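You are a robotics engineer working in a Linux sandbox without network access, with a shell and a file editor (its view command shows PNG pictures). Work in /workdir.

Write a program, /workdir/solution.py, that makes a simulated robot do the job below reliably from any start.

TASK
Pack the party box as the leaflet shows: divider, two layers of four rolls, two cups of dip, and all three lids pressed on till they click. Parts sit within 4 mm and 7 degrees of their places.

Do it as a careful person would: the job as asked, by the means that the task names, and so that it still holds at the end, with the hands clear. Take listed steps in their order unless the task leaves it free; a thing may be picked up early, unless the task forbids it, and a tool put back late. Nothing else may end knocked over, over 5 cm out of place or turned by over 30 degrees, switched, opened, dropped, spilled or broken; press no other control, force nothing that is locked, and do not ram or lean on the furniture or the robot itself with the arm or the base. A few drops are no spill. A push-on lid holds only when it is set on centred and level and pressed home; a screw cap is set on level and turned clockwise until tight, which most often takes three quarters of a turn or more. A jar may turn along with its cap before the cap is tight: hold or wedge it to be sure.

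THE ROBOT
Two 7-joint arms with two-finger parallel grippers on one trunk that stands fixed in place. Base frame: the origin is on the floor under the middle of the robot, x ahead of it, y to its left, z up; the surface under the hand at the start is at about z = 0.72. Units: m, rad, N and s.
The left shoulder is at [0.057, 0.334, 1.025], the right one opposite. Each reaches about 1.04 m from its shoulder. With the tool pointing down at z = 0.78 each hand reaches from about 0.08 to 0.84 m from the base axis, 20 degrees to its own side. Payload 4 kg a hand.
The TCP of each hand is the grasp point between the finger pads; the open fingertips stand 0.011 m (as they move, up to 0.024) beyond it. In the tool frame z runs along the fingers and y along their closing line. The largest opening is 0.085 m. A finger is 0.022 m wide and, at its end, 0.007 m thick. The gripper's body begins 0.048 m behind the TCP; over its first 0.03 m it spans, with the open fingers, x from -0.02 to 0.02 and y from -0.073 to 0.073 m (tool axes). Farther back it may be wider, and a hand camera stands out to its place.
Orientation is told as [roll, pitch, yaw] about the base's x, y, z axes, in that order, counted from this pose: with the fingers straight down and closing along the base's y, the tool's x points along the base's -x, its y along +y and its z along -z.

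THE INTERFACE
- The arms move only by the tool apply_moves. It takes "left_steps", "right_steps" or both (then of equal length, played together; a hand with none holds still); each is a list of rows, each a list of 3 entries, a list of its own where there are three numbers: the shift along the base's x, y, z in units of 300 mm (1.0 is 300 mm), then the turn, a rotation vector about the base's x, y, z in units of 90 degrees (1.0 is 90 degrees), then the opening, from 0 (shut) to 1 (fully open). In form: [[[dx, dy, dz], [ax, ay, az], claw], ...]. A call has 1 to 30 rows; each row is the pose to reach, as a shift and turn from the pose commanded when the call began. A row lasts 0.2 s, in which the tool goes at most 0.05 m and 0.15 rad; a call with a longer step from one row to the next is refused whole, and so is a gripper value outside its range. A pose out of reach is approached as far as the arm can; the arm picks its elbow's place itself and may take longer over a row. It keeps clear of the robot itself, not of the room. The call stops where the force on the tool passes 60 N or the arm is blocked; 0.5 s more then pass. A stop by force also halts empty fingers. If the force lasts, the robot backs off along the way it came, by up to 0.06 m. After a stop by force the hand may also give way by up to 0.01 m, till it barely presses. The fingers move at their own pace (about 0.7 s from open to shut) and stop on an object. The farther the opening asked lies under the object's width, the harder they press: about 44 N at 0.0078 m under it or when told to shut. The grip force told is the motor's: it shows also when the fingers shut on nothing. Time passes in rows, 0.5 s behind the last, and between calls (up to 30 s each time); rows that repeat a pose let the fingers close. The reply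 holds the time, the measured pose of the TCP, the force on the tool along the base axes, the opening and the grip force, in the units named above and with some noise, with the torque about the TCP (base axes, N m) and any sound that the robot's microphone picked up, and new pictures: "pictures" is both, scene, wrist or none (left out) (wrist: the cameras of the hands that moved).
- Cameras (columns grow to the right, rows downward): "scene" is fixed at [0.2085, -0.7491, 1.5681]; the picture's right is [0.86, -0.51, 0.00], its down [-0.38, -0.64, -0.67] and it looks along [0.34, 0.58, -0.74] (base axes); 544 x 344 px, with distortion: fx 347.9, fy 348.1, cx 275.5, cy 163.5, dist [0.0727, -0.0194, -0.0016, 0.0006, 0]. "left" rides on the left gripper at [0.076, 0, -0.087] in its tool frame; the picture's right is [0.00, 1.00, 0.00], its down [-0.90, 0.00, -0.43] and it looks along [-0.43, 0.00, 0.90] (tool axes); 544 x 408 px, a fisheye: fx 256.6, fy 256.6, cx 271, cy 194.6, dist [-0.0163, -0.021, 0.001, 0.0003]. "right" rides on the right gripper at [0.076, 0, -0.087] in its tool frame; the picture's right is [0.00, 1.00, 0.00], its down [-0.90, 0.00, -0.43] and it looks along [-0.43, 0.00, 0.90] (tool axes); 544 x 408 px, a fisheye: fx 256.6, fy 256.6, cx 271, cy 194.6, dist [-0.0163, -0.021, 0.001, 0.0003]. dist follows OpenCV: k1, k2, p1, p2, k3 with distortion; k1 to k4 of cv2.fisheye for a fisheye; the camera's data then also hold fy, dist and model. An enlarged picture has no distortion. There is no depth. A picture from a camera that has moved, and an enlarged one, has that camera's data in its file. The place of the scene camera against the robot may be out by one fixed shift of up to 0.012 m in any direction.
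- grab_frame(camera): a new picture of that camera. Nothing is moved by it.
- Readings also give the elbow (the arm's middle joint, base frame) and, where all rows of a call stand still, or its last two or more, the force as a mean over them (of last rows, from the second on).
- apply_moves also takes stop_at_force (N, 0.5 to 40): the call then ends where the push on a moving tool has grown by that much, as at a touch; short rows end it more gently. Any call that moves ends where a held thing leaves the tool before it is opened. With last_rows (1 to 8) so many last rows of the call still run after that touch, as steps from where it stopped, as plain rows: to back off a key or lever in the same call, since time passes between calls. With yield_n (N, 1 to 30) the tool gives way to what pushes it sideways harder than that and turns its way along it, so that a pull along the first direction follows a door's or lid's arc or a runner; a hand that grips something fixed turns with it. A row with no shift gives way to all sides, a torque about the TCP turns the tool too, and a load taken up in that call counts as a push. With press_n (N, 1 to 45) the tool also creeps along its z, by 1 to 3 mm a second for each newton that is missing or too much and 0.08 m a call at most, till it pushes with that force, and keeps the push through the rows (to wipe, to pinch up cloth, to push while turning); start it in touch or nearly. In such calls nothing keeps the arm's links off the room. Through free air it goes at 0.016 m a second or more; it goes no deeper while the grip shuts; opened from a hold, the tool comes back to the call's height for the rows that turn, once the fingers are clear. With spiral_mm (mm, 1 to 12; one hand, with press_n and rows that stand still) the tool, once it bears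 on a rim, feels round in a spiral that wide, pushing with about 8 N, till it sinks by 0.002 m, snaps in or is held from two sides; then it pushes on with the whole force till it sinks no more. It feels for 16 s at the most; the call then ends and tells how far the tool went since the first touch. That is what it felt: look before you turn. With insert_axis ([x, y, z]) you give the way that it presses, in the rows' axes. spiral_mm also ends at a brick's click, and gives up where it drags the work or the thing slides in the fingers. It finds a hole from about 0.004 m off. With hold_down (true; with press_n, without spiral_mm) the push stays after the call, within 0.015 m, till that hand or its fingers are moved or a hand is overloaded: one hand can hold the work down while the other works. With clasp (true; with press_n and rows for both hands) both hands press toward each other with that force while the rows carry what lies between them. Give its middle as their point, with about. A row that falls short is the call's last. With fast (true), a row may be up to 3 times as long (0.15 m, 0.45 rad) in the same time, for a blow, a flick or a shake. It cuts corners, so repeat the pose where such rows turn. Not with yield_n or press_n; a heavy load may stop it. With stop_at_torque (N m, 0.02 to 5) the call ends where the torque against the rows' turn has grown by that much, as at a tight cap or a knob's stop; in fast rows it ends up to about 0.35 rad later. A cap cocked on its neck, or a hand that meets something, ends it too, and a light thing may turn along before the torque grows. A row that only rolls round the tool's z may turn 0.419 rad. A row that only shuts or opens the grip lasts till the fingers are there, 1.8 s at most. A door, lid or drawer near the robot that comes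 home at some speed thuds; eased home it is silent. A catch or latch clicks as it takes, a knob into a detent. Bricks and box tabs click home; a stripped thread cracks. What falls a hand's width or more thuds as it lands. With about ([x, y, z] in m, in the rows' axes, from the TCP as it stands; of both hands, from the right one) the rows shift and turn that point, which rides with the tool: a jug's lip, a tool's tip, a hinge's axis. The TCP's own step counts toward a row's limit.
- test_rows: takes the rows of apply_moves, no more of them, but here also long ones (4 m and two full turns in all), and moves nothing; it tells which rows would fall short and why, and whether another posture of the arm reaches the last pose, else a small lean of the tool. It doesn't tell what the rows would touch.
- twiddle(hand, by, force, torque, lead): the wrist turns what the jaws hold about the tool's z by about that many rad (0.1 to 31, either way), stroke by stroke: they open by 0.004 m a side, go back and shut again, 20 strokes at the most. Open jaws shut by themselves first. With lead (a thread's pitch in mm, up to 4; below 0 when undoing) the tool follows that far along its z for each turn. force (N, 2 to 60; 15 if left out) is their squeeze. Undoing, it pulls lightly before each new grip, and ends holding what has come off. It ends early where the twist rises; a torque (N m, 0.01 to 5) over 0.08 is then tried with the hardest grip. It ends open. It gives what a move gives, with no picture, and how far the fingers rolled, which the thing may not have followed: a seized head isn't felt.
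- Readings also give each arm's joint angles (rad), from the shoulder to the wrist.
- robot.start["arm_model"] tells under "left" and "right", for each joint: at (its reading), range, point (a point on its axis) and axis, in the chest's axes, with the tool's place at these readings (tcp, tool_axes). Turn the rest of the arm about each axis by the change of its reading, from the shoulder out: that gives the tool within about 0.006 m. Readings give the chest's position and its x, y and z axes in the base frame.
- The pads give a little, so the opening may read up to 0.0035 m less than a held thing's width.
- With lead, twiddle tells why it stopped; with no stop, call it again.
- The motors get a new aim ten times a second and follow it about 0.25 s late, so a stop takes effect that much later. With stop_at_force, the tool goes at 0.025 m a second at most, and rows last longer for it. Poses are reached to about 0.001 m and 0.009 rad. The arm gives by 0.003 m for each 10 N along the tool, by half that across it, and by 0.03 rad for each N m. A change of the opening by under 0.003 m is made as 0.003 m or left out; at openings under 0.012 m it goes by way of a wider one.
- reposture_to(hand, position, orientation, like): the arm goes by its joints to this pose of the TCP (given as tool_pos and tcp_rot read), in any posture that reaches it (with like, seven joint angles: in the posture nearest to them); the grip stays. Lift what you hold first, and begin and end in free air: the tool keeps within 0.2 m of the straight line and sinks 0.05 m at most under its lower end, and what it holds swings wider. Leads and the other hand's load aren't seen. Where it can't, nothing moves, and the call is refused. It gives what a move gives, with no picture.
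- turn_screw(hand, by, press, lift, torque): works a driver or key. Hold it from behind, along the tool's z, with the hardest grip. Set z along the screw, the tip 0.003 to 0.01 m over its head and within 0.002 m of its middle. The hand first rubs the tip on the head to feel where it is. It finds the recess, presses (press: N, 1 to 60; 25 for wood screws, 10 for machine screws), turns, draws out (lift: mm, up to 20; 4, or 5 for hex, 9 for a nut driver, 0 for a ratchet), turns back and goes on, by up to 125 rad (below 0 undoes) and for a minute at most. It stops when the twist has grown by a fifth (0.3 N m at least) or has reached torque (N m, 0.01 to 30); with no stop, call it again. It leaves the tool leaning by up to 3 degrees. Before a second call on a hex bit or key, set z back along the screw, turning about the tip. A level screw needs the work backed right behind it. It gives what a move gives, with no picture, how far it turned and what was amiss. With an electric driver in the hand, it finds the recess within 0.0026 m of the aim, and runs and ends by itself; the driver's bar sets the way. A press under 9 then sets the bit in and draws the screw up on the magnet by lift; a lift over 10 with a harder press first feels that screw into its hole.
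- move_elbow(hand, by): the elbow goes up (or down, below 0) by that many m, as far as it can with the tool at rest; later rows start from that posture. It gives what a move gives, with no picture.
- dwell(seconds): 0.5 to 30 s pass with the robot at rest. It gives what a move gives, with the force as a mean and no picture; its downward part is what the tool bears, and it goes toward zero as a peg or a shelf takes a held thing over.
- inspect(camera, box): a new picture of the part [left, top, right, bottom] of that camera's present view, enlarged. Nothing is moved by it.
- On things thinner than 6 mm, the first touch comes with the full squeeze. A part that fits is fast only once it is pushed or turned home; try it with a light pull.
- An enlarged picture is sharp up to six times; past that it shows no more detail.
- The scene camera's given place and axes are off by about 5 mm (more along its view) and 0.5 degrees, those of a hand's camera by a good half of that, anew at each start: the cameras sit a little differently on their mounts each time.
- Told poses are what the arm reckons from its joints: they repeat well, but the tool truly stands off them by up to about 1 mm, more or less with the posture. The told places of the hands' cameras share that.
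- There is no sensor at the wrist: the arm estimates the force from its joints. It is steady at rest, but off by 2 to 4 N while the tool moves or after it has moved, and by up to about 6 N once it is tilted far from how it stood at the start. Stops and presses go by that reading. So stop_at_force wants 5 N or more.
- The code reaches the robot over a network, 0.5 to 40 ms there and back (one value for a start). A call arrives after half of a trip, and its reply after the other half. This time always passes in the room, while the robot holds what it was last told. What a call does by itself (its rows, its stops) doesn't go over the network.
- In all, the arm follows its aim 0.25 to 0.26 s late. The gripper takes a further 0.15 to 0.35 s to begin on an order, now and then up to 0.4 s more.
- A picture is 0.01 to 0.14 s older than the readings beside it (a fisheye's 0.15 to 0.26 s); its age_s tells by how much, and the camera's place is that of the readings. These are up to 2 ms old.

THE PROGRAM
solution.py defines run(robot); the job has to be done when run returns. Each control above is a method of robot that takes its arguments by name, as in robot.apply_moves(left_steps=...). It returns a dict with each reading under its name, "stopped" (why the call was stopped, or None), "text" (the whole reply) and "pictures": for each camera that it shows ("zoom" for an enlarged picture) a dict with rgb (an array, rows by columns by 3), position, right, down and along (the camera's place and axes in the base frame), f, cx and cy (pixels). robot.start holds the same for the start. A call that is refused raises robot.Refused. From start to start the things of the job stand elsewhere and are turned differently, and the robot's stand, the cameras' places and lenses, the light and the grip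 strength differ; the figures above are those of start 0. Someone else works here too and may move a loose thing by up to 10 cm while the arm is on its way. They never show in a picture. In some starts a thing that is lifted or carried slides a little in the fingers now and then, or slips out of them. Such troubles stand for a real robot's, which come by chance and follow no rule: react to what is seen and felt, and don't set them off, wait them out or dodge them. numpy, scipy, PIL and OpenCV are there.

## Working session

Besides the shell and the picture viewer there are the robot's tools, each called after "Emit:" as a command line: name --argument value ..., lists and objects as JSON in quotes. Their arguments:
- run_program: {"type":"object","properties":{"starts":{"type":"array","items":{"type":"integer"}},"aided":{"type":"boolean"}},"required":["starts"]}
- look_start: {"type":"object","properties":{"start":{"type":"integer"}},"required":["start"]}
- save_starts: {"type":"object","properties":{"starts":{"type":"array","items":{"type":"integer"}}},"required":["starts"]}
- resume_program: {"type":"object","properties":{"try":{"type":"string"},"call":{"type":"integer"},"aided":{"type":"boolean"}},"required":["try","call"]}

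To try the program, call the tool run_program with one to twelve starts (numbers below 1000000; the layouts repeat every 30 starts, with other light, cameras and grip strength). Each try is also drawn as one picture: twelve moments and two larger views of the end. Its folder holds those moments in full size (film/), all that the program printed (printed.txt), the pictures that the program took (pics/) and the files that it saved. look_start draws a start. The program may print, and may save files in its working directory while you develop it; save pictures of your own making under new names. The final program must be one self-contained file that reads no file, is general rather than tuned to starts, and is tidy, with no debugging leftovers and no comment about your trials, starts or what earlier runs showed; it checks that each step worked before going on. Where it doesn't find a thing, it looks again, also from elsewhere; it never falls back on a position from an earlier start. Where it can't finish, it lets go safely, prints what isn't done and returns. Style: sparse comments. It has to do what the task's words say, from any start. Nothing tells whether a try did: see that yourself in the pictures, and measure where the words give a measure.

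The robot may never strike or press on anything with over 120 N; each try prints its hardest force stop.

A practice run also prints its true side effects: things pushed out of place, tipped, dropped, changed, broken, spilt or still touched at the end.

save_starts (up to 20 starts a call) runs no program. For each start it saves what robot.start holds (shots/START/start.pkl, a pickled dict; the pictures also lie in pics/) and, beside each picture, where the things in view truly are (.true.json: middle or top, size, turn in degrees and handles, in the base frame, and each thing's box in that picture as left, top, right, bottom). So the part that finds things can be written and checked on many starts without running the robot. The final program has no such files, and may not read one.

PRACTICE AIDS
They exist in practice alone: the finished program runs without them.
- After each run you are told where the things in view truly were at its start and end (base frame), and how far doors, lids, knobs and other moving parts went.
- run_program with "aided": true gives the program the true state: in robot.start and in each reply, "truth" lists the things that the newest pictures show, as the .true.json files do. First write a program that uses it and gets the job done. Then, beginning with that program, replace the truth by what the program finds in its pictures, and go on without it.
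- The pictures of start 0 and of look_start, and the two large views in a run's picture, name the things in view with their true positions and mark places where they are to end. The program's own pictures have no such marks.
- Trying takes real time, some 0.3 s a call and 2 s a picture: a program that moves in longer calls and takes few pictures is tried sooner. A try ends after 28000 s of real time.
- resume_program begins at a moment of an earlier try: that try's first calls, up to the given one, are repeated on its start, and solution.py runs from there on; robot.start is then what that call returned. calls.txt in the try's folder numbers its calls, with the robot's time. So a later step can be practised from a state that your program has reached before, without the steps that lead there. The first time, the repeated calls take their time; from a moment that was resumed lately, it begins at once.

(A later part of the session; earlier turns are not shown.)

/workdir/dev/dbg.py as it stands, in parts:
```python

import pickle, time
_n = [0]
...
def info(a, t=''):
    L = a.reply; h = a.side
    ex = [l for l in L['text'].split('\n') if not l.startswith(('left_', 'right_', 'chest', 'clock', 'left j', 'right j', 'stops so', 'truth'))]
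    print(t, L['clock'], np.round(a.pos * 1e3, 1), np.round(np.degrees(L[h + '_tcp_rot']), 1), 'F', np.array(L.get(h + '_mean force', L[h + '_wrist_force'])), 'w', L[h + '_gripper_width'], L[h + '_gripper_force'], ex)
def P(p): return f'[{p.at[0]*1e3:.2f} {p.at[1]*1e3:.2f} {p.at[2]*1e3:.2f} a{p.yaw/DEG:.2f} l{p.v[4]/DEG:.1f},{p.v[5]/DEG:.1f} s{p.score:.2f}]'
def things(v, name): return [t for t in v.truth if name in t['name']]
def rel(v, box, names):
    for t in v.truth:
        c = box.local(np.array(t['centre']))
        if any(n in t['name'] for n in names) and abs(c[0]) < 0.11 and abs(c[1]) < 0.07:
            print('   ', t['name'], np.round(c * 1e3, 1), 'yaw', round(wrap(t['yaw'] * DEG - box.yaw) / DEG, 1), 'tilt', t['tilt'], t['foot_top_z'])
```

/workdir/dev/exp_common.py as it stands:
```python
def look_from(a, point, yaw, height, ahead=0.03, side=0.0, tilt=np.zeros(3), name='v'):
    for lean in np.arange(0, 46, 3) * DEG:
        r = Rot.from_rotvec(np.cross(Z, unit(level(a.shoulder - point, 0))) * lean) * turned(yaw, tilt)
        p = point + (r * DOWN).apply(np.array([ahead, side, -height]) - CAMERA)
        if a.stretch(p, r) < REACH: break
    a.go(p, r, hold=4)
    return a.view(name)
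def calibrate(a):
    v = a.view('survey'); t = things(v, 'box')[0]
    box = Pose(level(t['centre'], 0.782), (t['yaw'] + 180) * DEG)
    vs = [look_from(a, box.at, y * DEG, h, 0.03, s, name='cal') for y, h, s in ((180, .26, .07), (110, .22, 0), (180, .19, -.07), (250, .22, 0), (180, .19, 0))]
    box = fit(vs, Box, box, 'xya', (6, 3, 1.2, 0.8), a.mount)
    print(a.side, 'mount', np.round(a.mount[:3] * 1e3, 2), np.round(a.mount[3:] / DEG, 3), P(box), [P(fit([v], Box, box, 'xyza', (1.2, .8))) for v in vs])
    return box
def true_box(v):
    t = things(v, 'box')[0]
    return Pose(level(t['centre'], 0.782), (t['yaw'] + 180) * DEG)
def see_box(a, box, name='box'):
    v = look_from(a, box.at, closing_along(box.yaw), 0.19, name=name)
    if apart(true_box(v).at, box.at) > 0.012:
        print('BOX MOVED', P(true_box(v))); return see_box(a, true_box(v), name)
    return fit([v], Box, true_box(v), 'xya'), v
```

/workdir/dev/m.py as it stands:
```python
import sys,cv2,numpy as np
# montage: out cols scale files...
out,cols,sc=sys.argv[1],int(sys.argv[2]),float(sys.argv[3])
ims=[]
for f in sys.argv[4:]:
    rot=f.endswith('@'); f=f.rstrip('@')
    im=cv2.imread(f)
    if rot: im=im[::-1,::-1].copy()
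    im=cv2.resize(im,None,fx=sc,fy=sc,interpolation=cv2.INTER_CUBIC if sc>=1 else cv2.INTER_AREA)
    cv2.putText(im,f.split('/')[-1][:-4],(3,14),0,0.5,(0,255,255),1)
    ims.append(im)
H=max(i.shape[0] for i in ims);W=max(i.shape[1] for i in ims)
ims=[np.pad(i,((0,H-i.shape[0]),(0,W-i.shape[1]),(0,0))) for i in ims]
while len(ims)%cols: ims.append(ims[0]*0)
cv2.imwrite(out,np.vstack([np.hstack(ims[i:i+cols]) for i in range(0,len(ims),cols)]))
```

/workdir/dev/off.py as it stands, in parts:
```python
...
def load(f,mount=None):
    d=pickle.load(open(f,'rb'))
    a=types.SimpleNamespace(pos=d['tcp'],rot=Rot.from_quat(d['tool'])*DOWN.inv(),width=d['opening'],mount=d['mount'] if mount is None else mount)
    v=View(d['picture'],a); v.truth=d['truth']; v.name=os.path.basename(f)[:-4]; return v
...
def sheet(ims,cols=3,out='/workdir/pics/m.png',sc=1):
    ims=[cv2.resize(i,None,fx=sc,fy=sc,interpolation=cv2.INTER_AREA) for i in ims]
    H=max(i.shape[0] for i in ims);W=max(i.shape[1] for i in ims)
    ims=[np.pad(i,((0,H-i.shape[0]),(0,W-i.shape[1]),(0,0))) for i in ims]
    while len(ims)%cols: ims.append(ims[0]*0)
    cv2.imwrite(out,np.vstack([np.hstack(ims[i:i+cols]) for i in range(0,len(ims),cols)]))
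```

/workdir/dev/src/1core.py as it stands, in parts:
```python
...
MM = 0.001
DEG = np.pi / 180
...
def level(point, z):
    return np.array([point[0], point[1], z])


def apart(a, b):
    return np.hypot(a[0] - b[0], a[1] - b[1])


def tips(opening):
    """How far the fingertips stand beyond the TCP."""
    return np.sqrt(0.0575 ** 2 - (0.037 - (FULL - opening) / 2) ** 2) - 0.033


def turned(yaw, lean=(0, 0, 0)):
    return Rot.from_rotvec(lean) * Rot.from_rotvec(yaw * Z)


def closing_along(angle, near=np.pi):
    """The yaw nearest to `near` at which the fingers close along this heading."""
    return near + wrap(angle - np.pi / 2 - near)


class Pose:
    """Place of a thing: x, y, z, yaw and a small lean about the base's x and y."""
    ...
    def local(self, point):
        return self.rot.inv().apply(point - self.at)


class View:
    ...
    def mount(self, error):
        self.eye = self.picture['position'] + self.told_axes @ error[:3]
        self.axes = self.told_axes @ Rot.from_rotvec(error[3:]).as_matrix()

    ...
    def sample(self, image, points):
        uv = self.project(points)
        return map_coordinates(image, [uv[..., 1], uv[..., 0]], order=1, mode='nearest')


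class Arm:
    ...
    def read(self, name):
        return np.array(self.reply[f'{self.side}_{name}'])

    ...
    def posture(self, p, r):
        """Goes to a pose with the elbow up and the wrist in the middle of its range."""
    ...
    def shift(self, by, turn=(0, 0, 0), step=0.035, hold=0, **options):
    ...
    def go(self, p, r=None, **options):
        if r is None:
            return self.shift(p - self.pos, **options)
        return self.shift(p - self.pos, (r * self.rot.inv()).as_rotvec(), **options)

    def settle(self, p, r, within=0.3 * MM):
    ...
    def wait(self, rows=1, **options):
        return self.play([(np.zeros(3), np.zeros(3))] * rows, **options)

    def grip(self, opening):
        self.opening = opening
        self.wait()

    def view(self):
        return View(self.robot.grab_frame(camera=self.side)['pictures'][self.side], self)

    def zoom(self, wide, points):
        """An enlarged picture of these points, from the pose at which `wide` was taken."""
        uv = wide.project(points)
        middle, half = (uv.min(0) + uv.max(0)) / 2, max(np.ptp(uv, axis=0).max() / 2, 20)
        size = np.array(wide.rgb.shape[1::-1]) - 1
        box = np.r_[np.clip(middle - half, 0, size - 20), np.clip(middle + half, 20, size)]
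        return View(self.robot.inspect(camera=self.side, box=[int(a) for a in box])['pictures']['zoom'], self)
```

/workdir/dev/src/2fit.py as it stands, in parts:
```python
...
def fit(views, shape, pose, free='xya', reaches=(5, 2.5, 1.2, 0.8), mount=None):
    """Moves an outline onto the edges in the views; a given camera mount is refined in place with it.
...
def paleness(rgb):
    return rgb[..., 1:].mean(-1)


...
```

```bash
cd /workdir; cat >> dev/exp_common.py <<'E'
HIGH = 0.875
def truth_of(a, name, near, tag='find'):
    v = look_from(a, near, np.pi, 0.2, name=tag)
    t = min(things(v, name), key=lambda t: apart(t['centre'], near))
    return Pose(np.array(t['centre']), t['yaw'] * DEG), t
def pick(a, at, r, wide, widths, high=HIGH, tag='pre'):
    up = r.apply(Z); p = at + up * tips(widths[-1]); a.opening = wide
    a.go(p + Z * 0.05, r, hold=3); v = a.view(tag); a.zoom(v, at + np.array([[.07, .07, 0], [-.07, -.07, 0], [.07, -.07, 0], [-.07, .07, 0]]) * (0.55 if 'cup' in tag else 1), tag + 'z')
    a.go(p, r, step=0.02); a.settle(p, r)
    for w in widths: a.grip(w)
    a.wait(2); info(a, 'grip ' + tag)
    s = a.go(level(p, high), r, step=0.02, hold=1)
    if s: print('LIFT', s)
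    return not s
def refit(a, box, tag):
    v = a.view(tag); b = fit([v], Box, true_box(v) if things(v, 'box') else box, 'xya'); return b, v
def put_thin(a, box, u, z, clear, tag):
    r = turned(closing_along(box.yaw)); a.go(level(box([u, 0, 0]), HIGH), r)
    a.go(level(box([u, 0, 0]), 0.782 + z + clear + 0.003), r, hold=3); box, v = refit(a, box, tag); print(tag, P(box))
    a.zoom(v, box(np.array([[u - .07, -.07, 0], [u + .07, -.07, 0], [u, .07, -.03]])), tag + 'z')
    r = turned(closing_along(box.yaw)); p = level(box([u, 0, 0]), a.pos[2]); a.settle(p, r)
    a.go(level(p, 0.722 + z + 0.050), r, step=0.01, hold=2); a.settle(level(p, 0.722 + z + 0.050), r); info(a, 'at'); a.wait(2); v = a.view(tag + '_low'); rel(v, box, [tag[:3]])
    return box, p, r
def do_divider(R, box):
    d, t = truth_of(R, 'divider', box([-.39, .03, -.03]))
    assert pick(R, d.at + Z * (0.027 - 0.012), turned(closing_along(d.yaw)), 0.03, [0.01, 0], tag='divider')
    z = 0.042 + tips(0.003); box, p, r = put_thin(R, box, -0.0355, z, 0, 'divider')
    R.go(level(p, 0.722 + z - 0.003), r, step=0.003, stop_at_force=8); info(R, 'down')
    R.grip(0.015); R.go(level(p, HIGH), r, hold=3); box, v = see_box(R, box); rel(v, box, ['div']); return box
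def do_liner(R, box, near, floor):
    d, t = truth_of(R, 'liner', near)
    assert pick(R, d.at + Z * (0.013 - 0.010), turned(closing_along(d.yaw)), 0.025, [0.01, 0], tag='liner')
    z = 0.016 + tips(0.003); box, p, r = put_thin(R, box, 0.034, z, 0, 'liner')
    R.go(level(p, floor + z + 0.005), r, step=0.005, stop_at_force=8); R.go(level(p, floor + z - 0.003), r, step=0.0015, stop_at_force=6); info(R, 'down')
    R.grip(0.015); R.go(level(p, HIGH), r, hold=3); box, v = see_box(R, box); rel(v, box, ['div', 'liner']); return box
def do_roll(L, box, near, u, floor, lean, off):
    d, t = truth_of(L, 'roll', near)
    def tilt(yaw): return turned(yaw) * Rot.from_rotvec(X * -lean * DEG)
    r = tilt(closing_along(d.yaw + np.pi / 2))
    if not pick(L, d.at - r.apply(Z) * 0.0045, r, 0.034, [0.026, 0.022, 0.0187], high=0.84, tag='roll'): return do_roll(L, box, near, u, floor, lean, off)
    r = tilt(closing_along(box.yaw)); c = lambda z: level(box([u + off * MM, 0, 0]), z) + r.apply(Z) * (tips(0.02) - 0.0045)
    L.go(c(0.815), r, hold=3); box, v = refit(L, box, 'rollover'); L.zoom(v, L.pos + np.array([[.07, .03, -.02], [-.07, -.03, -.02]]), 'rolloverz'); r = tilt(closing_along(box.yaw))
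    z = floor + 0.026 + 0.0015 + 0.0045 + (0.001 if floor > 0.73 else 0) + abs(lean) * 0.0003; L.go(c(z), r, step=0.02); L.settle(c(z), r); info(L, 'release')
    L.grip(0.024); L.wait(2); L.go(c(0.83), r, hold=3); box, v = refit(L, box, 'rollin'); print('u', u, 'lean', lean, 'off', off); rel(v, box, ['roll']); return box
def park(a):
    s = 1 if a.side == 'left' else -1
    a.go(level(a.pos, 0.95)); a.go(np.array([0.40, s * 0.38, 1.0]), turned(np.pi))
E
cat dev/src/1core.py dev/src/2fit.py dev/dbg.py dev/exp_common.py > solution.py; cat >> solution.py <<'E'

def run(robot):
    L,R=Arm(robot,'left'),Arm(robot,'right')
    L.posture(np.array([0.40,0.3,1.05]),turned(np.pi)); R.posture(np.array([0.47,-0.25,1.05]),turned(np.pi)); R.wait(3)
    box=calibrate(R); box=do_divider(R,box); box=do_liner(R,box,np.array([.668,-.345,.737]),0.722); park(R)
    L.go(np.array([0.47,0.1,1.0]),turned(np.pi),hold=3); box=calibrate(L)
    for y,u,lean,off in ((.11,-.0465,10,2),(.165,-.0155,0,0),(.22,.0155,0,0),(.275,.0465,0,-6.5)):
        box=do_roll(L,box,np.array([.56,y,.734]),0.034+u,0.722,lean,off)
    park(L); box=do_liner(R,box,np.array([.668,-.495,.737]),0.748); park(R)
    for y,u,lean,off in ((.11,-.0465,0,0),(.165,-.0155,0,1),(.22,.0155,0,-2),(.275,.0465,0,-1)):
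        box=do_roll(L,box,np.array([.667,y,.734]),0.034+u,0.748,lean,off)
    park(L); box,v=see_box(R,box); rel(v,box,['']); print('MOUNT',R.mount.tolist(),L.mount.tolist())
E
```

```text
(no output)
```

Emit:
run_program --starts '[0]' --aided true

```text
start 0: the program ran to its end; ended at 445 s after 399 calls; force stops 0; side effects: pb roll3 broken; picture: runs/015_start0/film.png
truly, at the start (base frame, m): party box middle [0.577, -0.145, 0.751], turned -84.0 degrees; divider middle [0.505, -0.537, 0.751], turned -90.0 degrees; fluted liner middle [0.668, -0.345, 0.737], turned -90.0 degrees; fried party roll middle [0.667, 0.275, 0.734], turned 0.0 degrees; fried party roll middle [0.667, 0.22, 0.734], turned 0.0 degrees; fried party roll middle [0.667, 0.165, 0.734], turned 0.0 degrees; fried party roll middle [0.667, 0.11, 0.734], turned 0.0 degrees; fluted liner middle [0.668, -0.495, 0.737], turned -90.0 degrees; fried party roll middle [0.56, 0.275, 0.734], turned 0.0 degrees; fried party roll middle [0.56, 0.22, 0.734], turned 0.0 degrees; fried party roll middle [0.56, 0.165, 0.734], turned 0.0 degrees; fried party roll middle [0.56, 0.11, 0.734], turned 0.0 degrees; dip cup middle [0.468, 0.269, 0.742], turned -90.0 degrees; dip cup middle [0.468, 0.196, 0.742], turned -90.0 degrees; cup lid middle [0.468, 0.123, 0.728], turned -90.0 degrees; cup lid middle [0.468, 0.05, 0.728], turned -90.0 degrees
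truly, at the end (base frame, m): party box middle [0.578, -0.148, 0.751], turned -84.0 degrees; divider middle [0.582, -0.183, 0.751], turned -84.0 degrees; fluted liner middle [0.574, -0.112, 0.737], turned -84.0 degrees; fried party roll middle [0.569, -0.069, 0.762], turned 6.0 degrees; fried party roll middle [0.573, -0.098, 0.762], turned 6.0 degrees; fried party roll middle [0.577, -0.129, 0.762], turned 6.0 degrees; fried party roll middle [0.577, -0.158, 0.762], turned 6.0 degrees; fluted liner middle [0.574, -0.115, 0.763], turned -84.0 degrees; dip cup middle [0.468, 0.269, 0.742], turned -90.0 degrees; dip cup middle [0.468, 0.196, 0.742], turned -90.0 degrees; cup lid middle [0.468, 0.123, 0.728], turned -90.0 degrees; cup lid middle [0.468, 0.05, 0.728], turned -90.0 degrees; party box lid middle [0.505, -0.387, 0.737], turned -90.0 degrees; packing tray middle [0.58, -0.42, 0.728], turned -90.0 degrees; cooling tray middle [0.58, 0.16, 0.726], turned -90.0 degrees; party box leaflet middle [0.865, -0.277, 0.853], turned -90.0 degrees
4e+02] F [-0.7  0.6  0.6] w 0.018 3.3 []
u 0.0495 lean 0 off -2
    fried party roll [ 49.6   0.2 -20. ] yaw 89.5 tilt 27 [0.749, 0.776]
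    fried party roll [ 18.3  -0.3 -20. ] yaw 89.5 tilt 0 [0.752, 0.772]
    fried party roll [-12.5   3.3 -21. ] yaw 89.5 tilt 41 [0.747, 0.776]
    fried party roll [ 82.    1.6 -46. ] yaw 89.5 tilt 36 [0.722, 0.75]
    fried party roll [ 51.7   1.  -46. ] yaw 89.5 tilt 0 [0.726, 0.746]
    fried party roll [ -9.6   1.9 -46. ] yaw 89.5 tilt 180 [0.726, 0.746]
    fried party roll [ 21.9   4.4 -46. ] yaw 89.5 tilt 72 [0.723, 0.749]
grip roll 421.7 [666.6 275.9 753.9] [  0.3  -0.3 179.7] F [-1.35 -0.26  1.63] w 0.0192 1.6 []
release 433.5 [568.7 -68.6 800.2] [-1.000e-01  3.000e-01 -1.731e+02] F [-1.4 -1.7 -0.1] w 0.0192 1.7 []
u 0.0805 lean 0 off -1
    fried party roll [ 79.    0.7 -20. ] yaw 89.5 tilt 0 [0.752, 0.772]
    fried party roll [ 49.7   0.  -20. ] yaw 89.5 tilt 29 [0.748, 0.776]
    fried party roll [ 18.5  -0.4 -20. ] yaw 89.5 tilt 0 [0.752, 0.772]
    fried party roll [-10.4   2.8 -20. ] yaw 89.5 tilt 53 [0.747, 0.776]
    fried party roll [ 82.1   1.4 -46. ] yaw 89.5 tilt 36 [0.722, 0.75]
    fried party roll [ 51.8   0.8 -46. ] yaw 89.5 tilt 0 [0.726, 0.746]
    fried party roll [ -9.5   1.7 -46. ] yaw 89.5 tilt 180 [0.726, 0.746]
    fried party roll [ 22.    4.2 -46. ] yaw 89.5 tilt 72 [0.723, 0.749]
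    party box [  1.9  -0.3 -31. ] yaw -0.3 tilt 0 [0.72, 0.782]
    divider [-33.3  -0.5 -31. ] yaw -0.3 tilt 0 [0.724, 0.778]
    fluted liner [ 38.1  -0.3 -45. ] yaw -0.3 tilt 0 [0.724, 0.75]
    fried party roll [ 81.4  -0.1 -20. ] yaw 89.7 tilt 0 [0.752, 0.772]
    fried party roll [ 52.2  -0.9 -20. ] yaw 89.7 tilt 29 [0.748, 0.776]
    fried party roll [ 20.9  -1.4 -20. ] yaw 89.7 tilt 0 [0.752, 0.772]
    fried party roll [ -7.9   1.8 -20. ] yaw 89.7 tilt 53 [0.747, 0.776]
    fluted liner [ 35.1   0.  -19. ] yaw -0.3 tilt 0 [0.75, 0.776]
    fried party roll [ 84.5   0.6 -46. ] yaw 89.7 tilt 36 [0.722, 0.75]
    fried party roll [ 54.3  -0.1 -46. ] yaw 89.7 tilt 0 [0.726, 0.746]
    fried party roll [ -7.    0.6 -46. ] yaw 89.7 tilt 180 [0.726, 0.746]
    fried party roll [ 24.4   3.2 -46. ] yaw 89.7 tilt 72 [0.723, 0.749]
MOUNT [0.001353064661523099, 0.0010264246370278317, 0.0023809094246704143, 0.0037298198737212526, 0.00022627835554687626, 0.0002836943335847908] [0.0018133092034280584, 0.004650826341926244, -0.002968905841502553, 0.0002511366899416024, 0.0002376228800498011, -0.001658267618938122]
```

```bash
cd /workdir; sed -i 's/^import pickle, time/import pickle, time\nnp.set_printoptions(suppress=True)/' dev/dbg.py; head -62 runs/015_start0/printed.txt | cut -c1-250; ls runs/015_start0/*.png | xargs -n1 basename | tr '\n' ' '
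```

```text
right mount [1.35 1.03 2.38] [0.214 0.013 0.016] [577.29 -146.34 782.00 a96.27 l0.0,0.0 s0.95] ['[577.18 -146.08 781.59 a96.32 l0.0,0.0 s1.00]', '[577.32 -146.39 782.24 a96.24 l0.0,0.0 s1.00]', '[577.34 -146.53 782.40 a96.28 l0.0,0.0 s1.00]', '[577.2
grip divider 48.2 [ 504.9 -537.1  790.1] [-2.0e-01  1.0e-01  1.8e+02] F [-0.77  2.22  0.48] w 0.0027 38.2 []
divider [577.12 -146.17 782.00 a96.27 l0.0,0.0 s1.00]
at 66.7 [ 580.9 -181.6  838.1] [-1.000e-01  1.000e-01 -1.736e+02] F [-1.5  0.3 -0.6] w 0.0027 38.8 []
    divider [-34.9   0.9  17. ] yaw -0.3 tilt 0 [0.772, 0.826]
down 69.0 [ 581.2 -181.8  834.3] [-1.000e-01  2.000e-01 -1.736e+02] F [-1.   1.5  0. ] w 0.0027 38.0 ["stopped in row 4 (right hand): the force on the tool changed by as much as was asked; the commanded pose now lies on the row's line, as far along a
    divider [-30.4  -1.5   8. ] yaw 0.8 tilt 7 [0.759, 0.822]
grip liner 87.8 [ 668.1 -345.2  764.7] [  0.    0.  179.7] F [-0.52  1.31  0.12] w 0.0027 38.1 []
liner [576.97 -147.31 782.00 a96.13 l0.0,0.0 s0.81]
at 105.9 [ 573.4 -113.3  812.1] [  -0.2    0.  -173.9] F [-0.6  1.1 -0.2] w 0.0027 38.6 []
    fluted liner [35.5  0.2  2. ] yaw -0.1 tilt 0 [0.771, 0.798]
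down 110.8 [ 573.8 -113.3  764.8] [-2.00e-01  1.00e-01 -1.74e+02] F [-0.3  2.4  1.4] w 0.0027 38.4 ["stopped in row 5 (right hand): the force on the tool changed by as much as was asked; the commanded pose now lies on the row's line, as far along as 
    divider [-33.3  -0.3 -31. ] yaw -0.1 tilt 0 [0.724, 0.778]
    fluted liner [ 35.   -0.5 -45. ] yaw -0.1 tilt 0 [0.724, 0.75]
left mount [ 1.81  4.65 -2.97] [ 0.014  0.014 -0.095] [577.96 -143.63 782.00 a96.36 l0.0,0.0 s0.95] ['[577.92 -143.49 781.72 a96.39 l0.0,0.0 s1.00]', '[577.98 -143.58 781.93 a96.31 l0.0,0.0 s1.00]', '[578.03 -143.89 782.53 a96.37 l0.0,0.0 s1.00]', '[
grip roll 153.8 [559.5 107.  753.8] [ -10.3    0.2 -179.7] F [-1.19 -0.83 -1.19] w 0.0253 1.4 ['stopped in row 2 (left hand): the held thing left the tool; the commanded pose is now the measured one']
release 166.5 [ 573.5 -142.4  793.6] [  -8.8    0.8 -173.7] F [-0.8 -0.9 -2. ] w 0.0187 0.9 ['left hand out of reach, approached as far as the arm can: row 1 (row 1: joint 4 at its end (1 is at the shoulder); short by 0.024 m and 0.017 rad)']
u -0.012499999999999997 lean 10 off 2
    fried party roll [ 20.9   3.3 -46. ] yaw 89.7 tilt 62 [0.722, 0.75]
grip roll 187.0 [559.8 165.  754. ] [   0.     0.3 -179.9] F [-2.59 -0.57  0.74] w 0.0192 1.0 []
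release 195.8 [ 574.8 -125.9  773.1] [  -0.3    0.3 -174.1] F [-1.6 -0.3  0.4] w 0.0187 0.7 ['stopped in row 2 (left hand): the held thing left the tool; the commanded pose is now the measured one']
u 0.018500000000000003 lean 0 off 0
    fried party roll [-11.2   2.  -46. ] yaw 89.7 tilt 180 [0.726, 0.746]
    fried party roll [ 21.3   4.4 -46. ] yaw 89.7 tilt 72 [0.723, 0.749]
grip roll 216.0 [560.  219.8 753.1] [-1.000e-01 -1.000e-01  1.798e+02] F [-0.88 -0.84 -1.86] w 0.018 3.0 []
release 227.9 [572.2 -93.  774. ] [-1.000e-01  2.000e-01 -1.736e+02] F [-0.5 -1.6 -1.8] w 0.018 3.0 []
u 0.0495 lean 0 off 0
    fried party roll [ 51.2   1.3 -46. ] yaw 89.7 tilt 0 [0.726, 0.746]
    fried party roll [-11.1   2.1 -46. ] yaw 89.7 tilt 180 [0.726, 0.746]
    fried party roll [ 20.4   4.6 -46. ] yaw 89.7 tilt 72 [0.723, 0.749]
grip roll 247.5 [560.1 275.2 753.4] [   0.5    0.2 -180. ] F [-0.35  0.13 -0.2 ] w 0.0187 1.4 []
release 259.4 [570.  -71.6 774.3] [ 2.00e-01  1.00e-01 -1.74e+02] F [-0.7 -0.8 -1.4] w 0.0187 1.5 []
u 0.0805 lean 0 off -6.5
    fried party roll [ 79.9   1.9 -46. ] yaw 89.7 tilt 36 [0.722, 0.75]
    fried party roll [ 51.6   1.  -46. ] yaw 89.7 tilt 0 [0.726, 0.746]
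    fried party roll [-10.7   1.9 -46. ] yaw 89.7 tilt 180 [0.726, 0.746]
    fried party roll [ 20.8   4.5 -46. ] yaw 89.7 tilt 72 [0.723, 0.749]
grip liner 283.2 [ 667.7 -495.5  764.2] [ 1.000e-01 -1.000e-01  1.797e+02] F [-0.51  2.41 -0.85] w 0.0027 38.6 []
liner [576.88 -146.92 782.00 a96.07 l0.0,0.0 s0.90]
at 302.1 [ 573.3 -113.   812.5] [   0.    -0.3 -174.2] F [-1.1  1.5 -0.8] w 0.0027 38.9 []
    fluted liner [ 38.1  -0.2 -45. ] yaw -0.1 tilt 0 [0.724, 0.75]
    fluted liner [35.1  0.2  3. ] yaw -0.1 tilt 0 [0.772, 0.799]
down 306.2 [ 573.3 -111.4  797.6] [   0.4    0.3 -173.8] F [-2.2  1.7  3.6] w 0.004 39.6 ["stopped in row 6 (right hand): the force on the tool changed by as much as was asked; the commanded pose now lies on the row's line, as far along as the tool g
    divider [-34.2  -0.4 -31. ] yaw -0.1 tilt 0 [0.724, 0.778]
    fluted liner [ 37.2  -0.  -45. ] yaw -0.1 tilt 0 [0.724, 0.75]
    fluted liner [ 34.2   0.3 -13. ] yaw -0.1 tilt 11 [0.744, 0.794]
grip roll 331.3 [667.1 111.  754.3] [-1.000e-01  3.000e-01 -1.799e+02] F [-1.68 -0.78 -0.41] w 0.0192 1.1 []
release 339.5 [ 577.1 -147.7  776.1] [  -2.1   -0.9 -173.5] F [-1.6  0.3  0.8] w 0.0187 3.4 ['stopped in row 2 (left hand): the held thing left the tool; the commanded pose is now the measured one']
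u -0.012499999999999997 lean 0 off 0
    fried party roll [-13.4   2.  -21. ] yaw 89.5 tilt 41 [0.747, 0.776]
    fried party roll [ 81.1   1.2 -46. ] yaw 89.5 tilt 36 [0.722, 0.75]
    fried party roll [ 50.9   0.6 -46. ] yaw 89.5 tilt 0 [0.726, 0.746]
    fried party roll [-10.4   1.6 -46. ] yaw 89.5 tilt 180 [0.726, 0.746]
    fried party roll [ 21.1   4.  -46. ] yaw 89.5 tilt 72 [0.723, 0.749]
grip roll 359.5 [666.5 164.6 753.8] [  0.    0.  179.9] F [ 0.51 -0.17 -1.06] w 0.0192 1.8 []
release 370.9 [ 577.4 -127.8  801.3] [   0.     0.2 -173.2] F [-1.3 -0.3 -0.6] w 0.0192 1.6 []
u 0.018500000000000003 lean 0 off 1
    fried party roll [ 17.1  -0.8 -20. ] yaw 89.5 tilt 0 [0.752, 0.772]
    fried party roll [-13.8   1.7 -21. ] yaw 89.5 tilt 41 [0.747, 0.776]
    fried party roll [ 80.8   1.  -46. ] yaw 89.5 tilt 36 [0.722, 0.75]
    fried party roll [ 50.5   0.4 -46. ] yaw 89.5 tilt 0 [0.726, 0.746]
    fried party roll [-10.8   1.4 -46. ] yaw 89.5 tilt 180 [0.726, 0.746]
001_r_survey.png 002_r_cal.png 003_r_cal.png 004_r_cal.png 005_r_cal.png 006_r_cal.png 007_r_find.png 008_r_divider.png 009_r_dividerz.png 010_r_divider.png 011_r_dividerz.png 012_r_divider_low.png 013_r_box.png 014_r_find.png 015_r_liner.png 016_r_linerz.png 017_r_liner.png 018_r_linerz.png 019_r_liner_low.png 020_r_box.png 021_l_survey.png 022_l_cal.png 023_l_cal.png 024_l_cal.png 025_l_cal.png 026_l_cal.png 027_l_find.png 028_l_roll.png 029_l_rollz.png 030_l_rollover.png 031_l_rolloverz.png 032_l_rollin.png 033_l_find.png 034_l_roll.png 035_l_rollz.png 036_l_rollover.png 037_l_rolloverz.png 038_l_rollin.png 039_l_find.png 040_l_roll.png 041_l_rollz.png 042_l_rollover.png 043_l_rolloverz.png 044_l_rollin.png 045_l_find.png 046_l_roll.png 047_l_rollz.png 048_l_rollover.png 049_l_rolloverz.png 050_l_rollin.png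 051_r_find.png 052_r_liner.png 053_r_linerz.png 054_r_liner.png 055_r_linerz.png 056_r_liner_low.png 057_r_box.png 058_l_find.png 059_l_roll.png 060_l_rollz.png 061_l_rollover.png 062_l_rolloverz.png 063_l_rollin.png 064_l_find.png 065_l_roll.png 066_l_rollz.png 067_l_rollover.png 068_l_rolloverz.png 069_l_rollin.png 070_l_find.png 071_l_roll.png 072_l_rollz.png 073_l_rollover.png 074_l_rolloverz.png 075_l_rollin.png 076_l_find.png 077_l_roll.png 078_l_rollz.png 079_l_rollover.png 080_l_rolloverz.png 081_l_rollin.png 082_r_box.png film.png 
```

```bash
cd /workdir; D=runs/015_start0; python3 dev/m.py pics/m.png 3 0.95 $D/009_r_dividerz.png $D/011_r_dividerz.png $D/012_r_divider_low.png $D/016_r_linerz.png $D/055_r_linerz.png $D/056_r_liner_low.png $D/029_l_rollz.png $D/047_l_rolloverz.png $D/043_l_rolloverz.png 2>&1 | tail -1;  python3 dev/m.py pics/m.png 3 0.95 $D/009_r_dividerz.png $D/011_r_dividerz.png $D/012_r_divider_low.png $D/016_r_linerz.png $D/055_r_linerz.png $D/056_r_liner_low.png $D/029_l_rollz.png $D/031_l_rolloverz.png $D/043_l_rolloverz.png
```

```text
(no output)
```

View /workdir/pics/m.png

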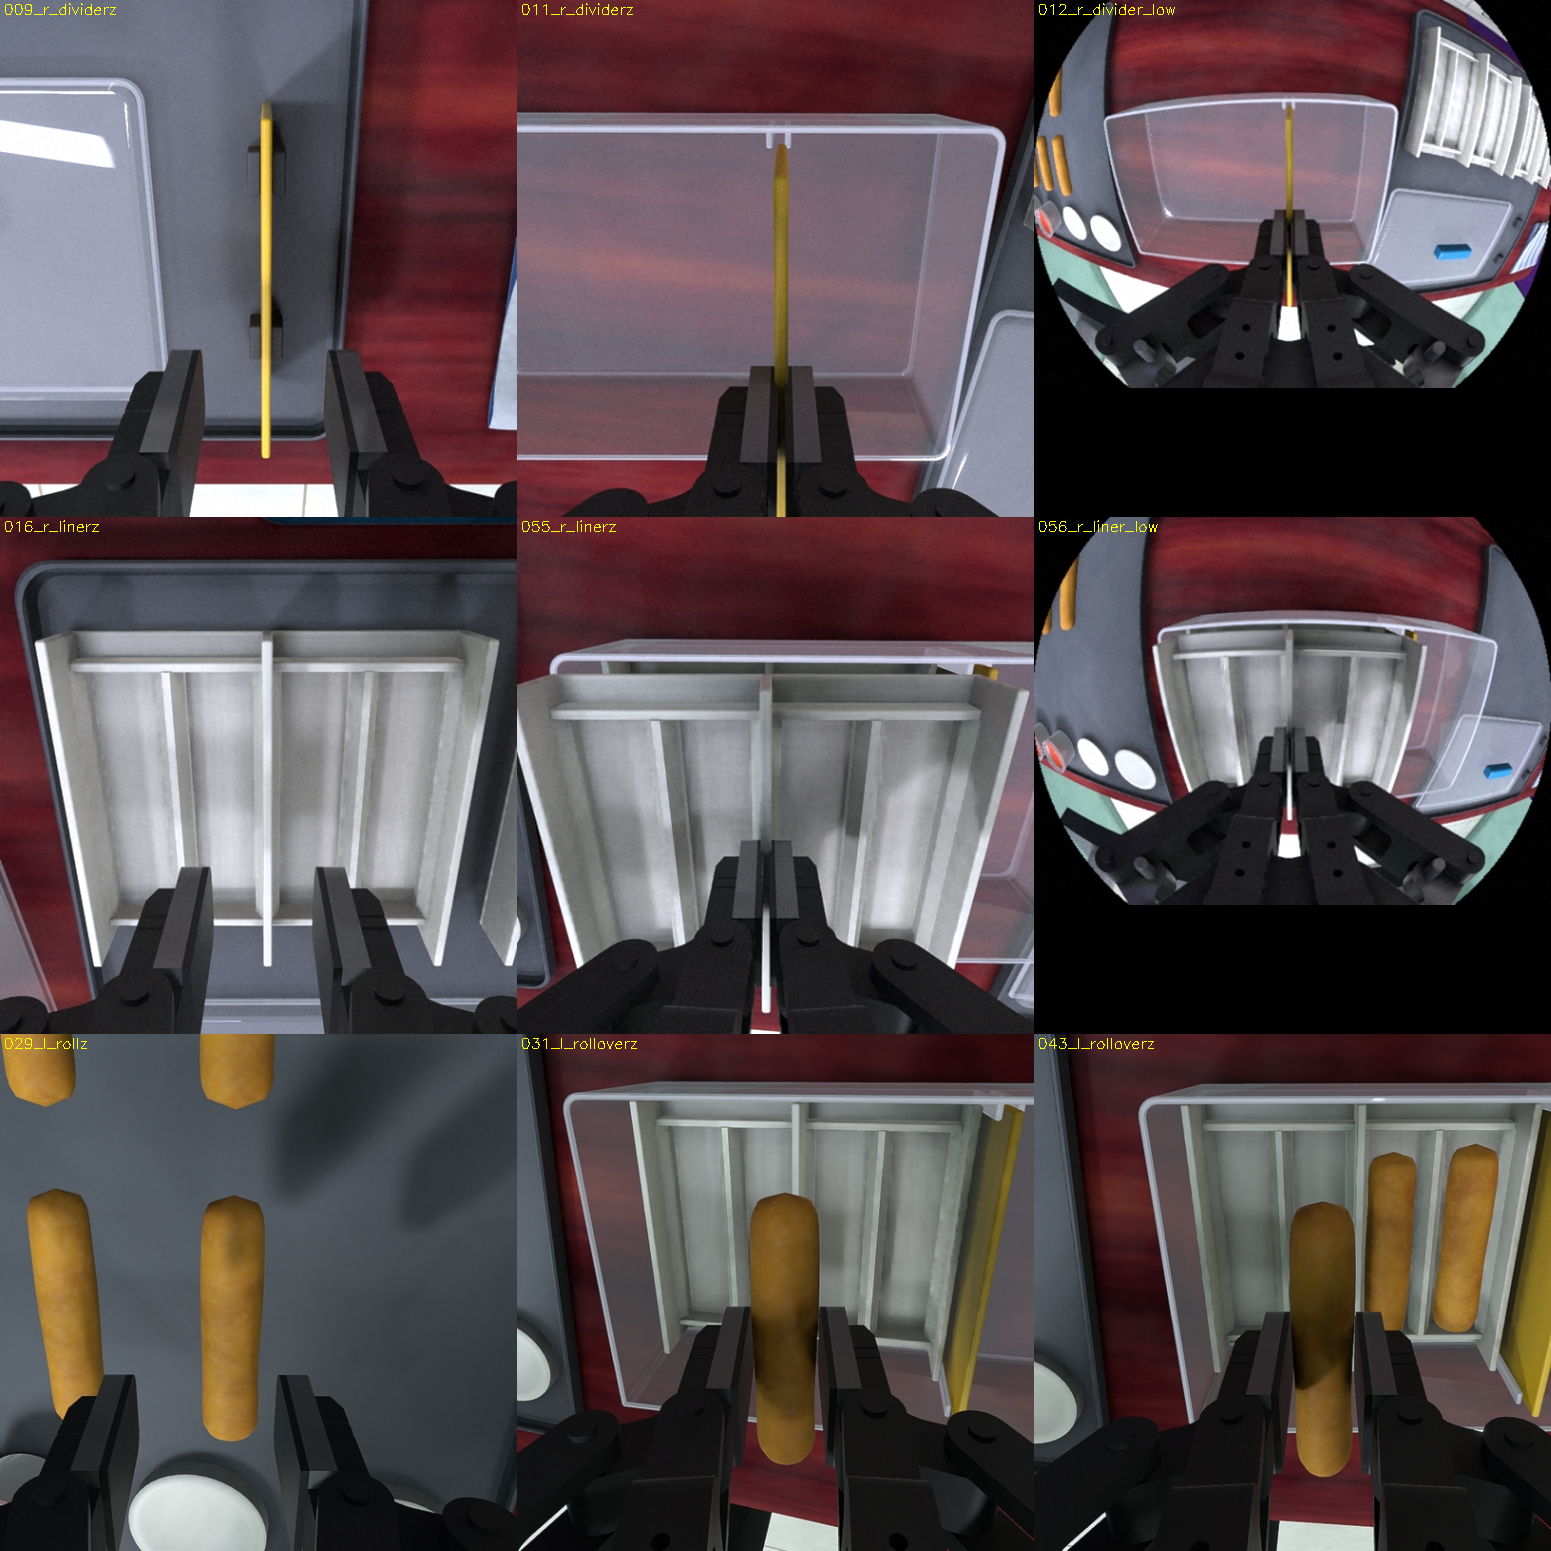

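```bash
cd /workdir; cat > /tmp/t.py <<'E'
exec(open('/workdir/dev/off.py').read())
D='runs/015_start0/'
w,z=load(D+'010_r_divider.pkl'),load(D+'011_r_dividerz.pkl')
b0=Pose([.577,-.146,.782],96.3*DEG)
b=fit([w],Box,b0,'xyza'); print(P(b)); bz=fit([z],Box,b,'xyza'); print(P(bz))
def prof(v,b,vv,zz,lo=-45,hi=-25):
    u=np.arange(lo,hi,0.1)*MM; I=np.mean([v.sample(paleness(v.rgb),b(np.c_[u,u*0+(vv+d)*MM,u*0+zz*MM])) for d in(-1,0,1)],0)
    g=gaussian_filter1d(I,2,order=1); 
    return [(round(u[i]*1e3,1),round(g[i]*10)) for i in range(1,len(u)-1) if abs(g[i])>0.8 and abs(g[i])>=abs(g[i-1]) and abs(g[i])>abs(g[i+1])]
print(b.local(z.eye),b.local(z.tcp))
for bb in(b,bz): print(prof(z,bb,-58,-14))
print('div',prof(z,b,-50,46))
ims=[]
for f in ['002_r_cal','003_r_cal','004_r_cal','005_r_cal','006_r_cal']:
    v=load(D+f+'.pkl',w_mount:=load(D+'010_r_divider.pkl') and np.array([0.001353064661523099, 0.0010264246370278317, 0.0023809094246704143, 0.0037298198737212526, 0.00022627835554687626, 0.0002836943335847908])); bb=fit([v],Box,b0,'xyza'); print(f,P(bb),np.round(bb.local(v.eye),3),prof(v,bb,-57.5,-14),prof(v,bb,57.5,-14))
ims=[cv2.resize(z.picture['rgb'][90:210,220:340,::-1],None,fx=5,fy=5,interpolation=cv2.INTER_CUBIC)]
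for f,(y,x) in (('031_l_rolloverz',(30,424)),('055_r_linerz',(100,424))): ims.append(cv2.resize(load(D+f+'.pkl').picture['rgb'][y:y+120,x:x+120,::-1],None,fx=5,fy=5,interpolation=cv2.INTER_CUBIC))
sheet(ims)
E
python3 /tmp/t.py | sed 's/np.float64//g'; grep -n "" runs/015_start0/calls.txt | sed -n 18,50p | cut -d: -f2 | tr '\n' ';'
```

```text
[577.14 -146.19 782.10 a96.25 l0.00,0.00 s1.00]
[577.18 -146.34 782.06 a96.26 l0.00,0.00 s1.00]
[-0.03704202 -0.07479015  0.15559441] [-0.03585513 -0.0002603   0.069805  ]
[((-39.1), 115), ((-38.1), 8), ((-37.1), -133), ((-33.0), 74), ((-32.0), 9), ((-31.1), -130)]
[((-39.0), 113), ((-37.0), -132), ((-32.9), 73), ((-31.8), 9), ((-30.9), -129)]
div [((-37.9), -53), ((-36.8), 12), ((-35.4), -20), ((-34.7), 67)]
002_r_cal [577.18 -146.08 781.59 a96.32 l0.00,0.00 s1.00] [-0.073 -0.02   0.259] [((-39.1), 49), ((-37.0), -29), ((-32.8), 54), ((-30.7), -34)] [((-39.4), 47), ((-36.1), -49), ((-33.7), 39), ((-30.4), -55)]
003_r_cal [577.32 -146.39 782.24 a96.24 l0.00,0.00 s1.00] [-0.026 -0.006  0.218] [((-39.0), 66), ((-36.7), -51), ((-33.0), 58), ((-30.6), -57)] [((-39.1), 78), ((-36.8), -79), ((-33.3), 69), ((-30.8), -65)]
004_r_cal [577.34 -146.53 782.40 a96.28 l0.00,0.00 s1.00] [ 0.065 -0.036  0.188] [((-39.2), 57), ((-37.2), -32), ((-33.3), 28), ((-31.4), -28)] [((-39.5), 56), ((-36.9), -23), ((-35.3), -25), ((-33.1), 72), ((-31.0), -38), ((-29.9), -25), ((-28.8), -22), ((-28.0), -24)]
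005_r_cal [577.27 -146.26 781.80 a96.26 l0.00,0.00 s0.98] [ 0.026 -0.013  0.219] [((-38.9), 51), ((-36.8), -22), ((-32.8), 31), ((-30.6), -26), ((-28.0), -14), ((-26.7), -9)] [((-39.3), 58), ((-36.5), -33), ((-35.0), -18), ((-32.9), 49), ((-30.7), -33), ((-28.8), -28)]
006_r_cal [577.34 -146.63 782.02 a96.28 l0.00,0.00 s0.98] [-0.003 -0.029  0.188] [((-39.0), 72), ((-37.3), -52), ((-35.0), -12), ((-32.7), 57), ((-31.1), -50), ((-28.8), -10), ((-27.9), -9), ((-27.1), -11)] [((-39.1), 88), ((-36.4), -57), ((-33.0), 68), ((-30.4), -64)]
18 38.1 s grab_frame;19 38.2 s inspect;20 39.3 s apply_moves;21 40.2 s apply_moves;22 41.2 s apply_moves;23 42.1 s apply_moves;24 43.0 s apply_moves;25 43.9 s apply_moves;26 44.9 s apply_moves;27 46.0 s apply_moves;28 47.3 s apply_moves;29 48.2 s apply_moves;30 50.0 s apply_moves;31 52.8 s apply_moves;32 54.1 s apply_moves;33 54.1 s grab_frame;34 54.2 s inspect;35 55.2 s apply_moves;36 56.1 s apply_moves;37 57.0 s apply_moves;38 57.9 s apply_moves;39 58.9 s apply_moves;40 59.8 s apply_moves;41 61.1 s apply_moves;42 62.0 s apply_moves;43 63.0 s apply_moves;44 63.9 s apply_moves;45 64.8 s apply_moves;46 65.7 s apply_moves;47 66.7 s apply_moves;48 67.6 s apply_moves;49 67.6 s grab_frame;50 69.0 s apply_moves;
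```

View /workdir/pics/m.png

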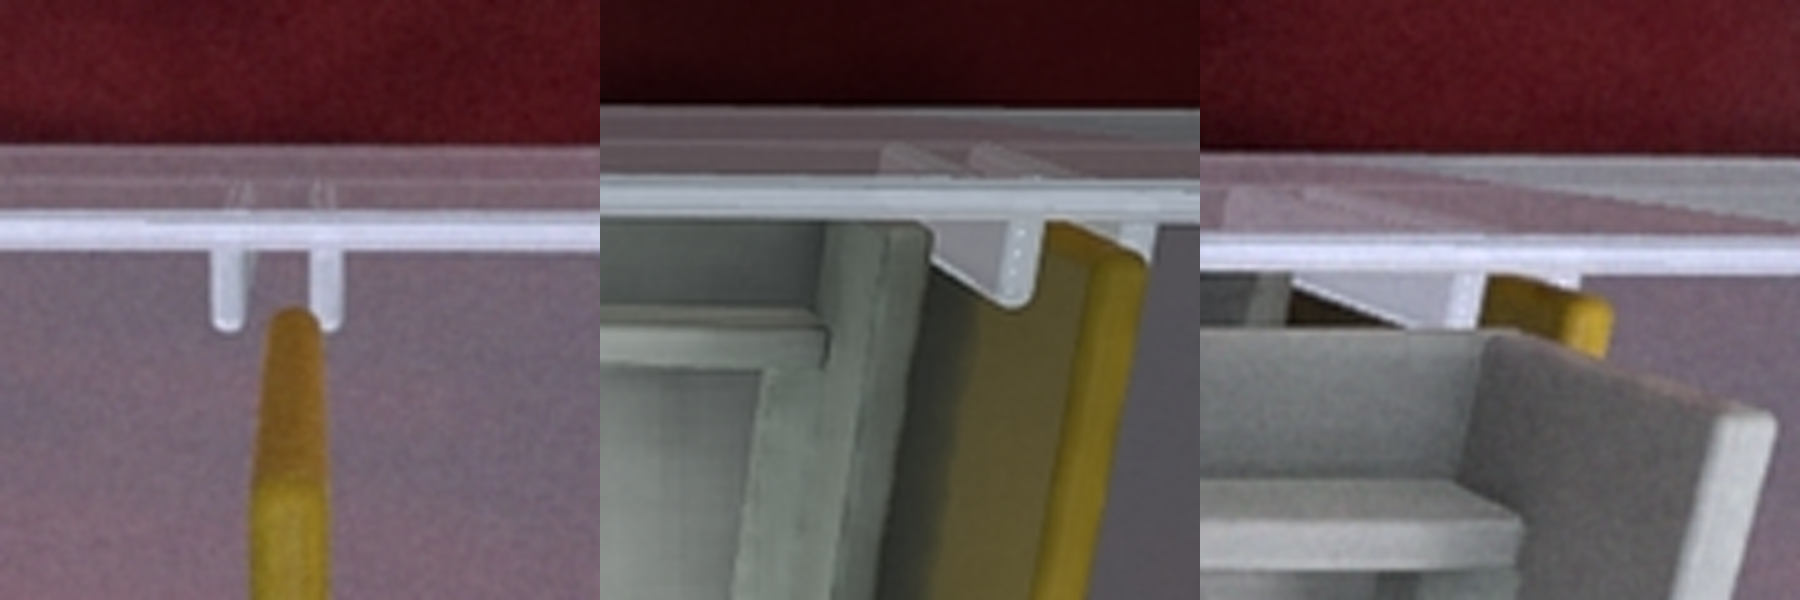

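```bash
cd /workdir; cat >> dev/exp_common.py <<'E'
def resumed(robot, mounts):
    s = pickle.load(open('/workdir/shots/0/start.pkl', 'rb'))
    robot.start.setdefault('arm_model', s['arm_model'])
    L, R = Arm(robot, 'left'), Arm(robot, 'right'); R.mount, L.mount = map(np.array, mounts)
    for a in (L, R): a.opening = a.width
    return L, R
M15 = [0.001353, 0.001026, 0.002381, 0.003730, 0.000226, 0.000284], [0.001813, 0.004651, -0.002969, 0.000251, 0.000238, -0.001658]
def around(p, r): return p + np.array([[r, 0, 0], [-r, 0, 0], [0, r, 0], [0, -r, 0]])
def do_cup(R, box, near, s, phi, drop, c=29):
    d, t = truth_of(R, 'dip cup', near); yaw = closing_along(box.yaw + np.pi / 2, 2.0)
    if not pick(R, d.at + Z * (0.018 - 0.004), turned(yaw), 0.064, [0.054, 0.046], high=0.845, tag='cup'): return do_cup(R, box, near, s, phi, drop, c)
    R.go(level(box([-0.0685, s * 0.02, 0]), 0.845), turned(yaw), hold=3); box, v = refit(R, box, 'cupover'); R.zoom(v, around(R.pos - Z * 0.02, 0.045), 'cupoverz')
    r = turned(closing_along(box.yaw + np.pi / 2, 2.0), box.rot.apply(X) * s * phi * DEG); up = r.apply(Z)
    base = level(box([-0.0685, s * c * MM, 0]), 0.724 + drop * MM + 0.021 * np.sin(phi * DEG)); p = base + up * (0.032 + tips(0.051))
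    R.go(p + up * 0.045, r); R.go(p, r, step=0.01); R.settle(p, r, 0.6 * MM); info(R, 'release'); R.grip(0.054); R.wait(2); R.go(p + up * 0.045, r, step=0.02)
    box, v = see_box(R, box); rel(v, box, ['cup', 'box']); return box
E
cat dev/src/1core.py dev/src/2fit.py dev/dbg.py dev/exp_common.py > solution.py; cat >> solution.py <<'E'

def run(robot):
    L,R=resumed(robot,M15); box=true_box(R.view()); box,v=see_box(R,box)
    rng=np.random.default_rng(0); r=turned(np.pi); p0=level(box.at,0.86); R.go(p0,r)
    for k in range(4):
        p=p0+rng.normal(size=3)*0.01; out=[]
        for i in range(6):
            e=p-R.pos; t=(r*R.rot.inv()).as_rotvec()
            g=1 if k<2 or i==0 else 0.5
            R.shift(e*g,t*g,hold=1); out.append(np.round(np.r_[(R.pos-p)*1e3,(R.rot*r.inv()).as_rotvec()/DEG],2).tolist())
        R.wait(4); out.append(np.round(np.r_[(R.pos-p)*1e3,(R.rot*r.inv()).as_rotvec()/DEG],2).tolist())
        print(out)
    box=do_cup(R,box,np.array([.468,.196,.742]),-1,15,1); box=do_cup(R,box,np.array([.468,.269,.742]),1,15,9.5)
    for s in(-1,1):
      for yaw in (186,96):
        c=box([-0.0685,s*0.029,-0.022]); v=look_from(R,c,yaw*DEG,0.15,0.0,name='cuptop'); R.zoom(v,around(c,0.04),'cuptopz')
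    c=box([-0.0685,0,-0.01]); v=look_from(R,c,96*DEG,0.16,0.0,name='cups'); R.zoom(v,around(c,0.07),'cupsz')
    d,t=truth_of(R,'cup lid',np.array([.468,.05,.728])); R.zoom(R.view(),around(d.at,0.04),'lidz')
    pick(R,d.at+Z*0.0005,turned(186*DEG),0.066,[0.059,0.0535],high=0.83,tag='cuplid')
    for yaw in (186,96):
        p=level(box([-0.0685,0.029,0]),0.783+tips(0.056)); R.go(p+Z*0.02,turned(yaw*DEG)); R.go(p,turned(yaw*DEG),hold=4); v=R.view('held'); R.zoom(v,around(p-Z*0.02,0.04),'heldz');  R.zoom(v,around(box([-0.0685,0,0]),0.07),'heldzz'); R.go(p+Z*0.02)
E
```

```text
(no output)
```

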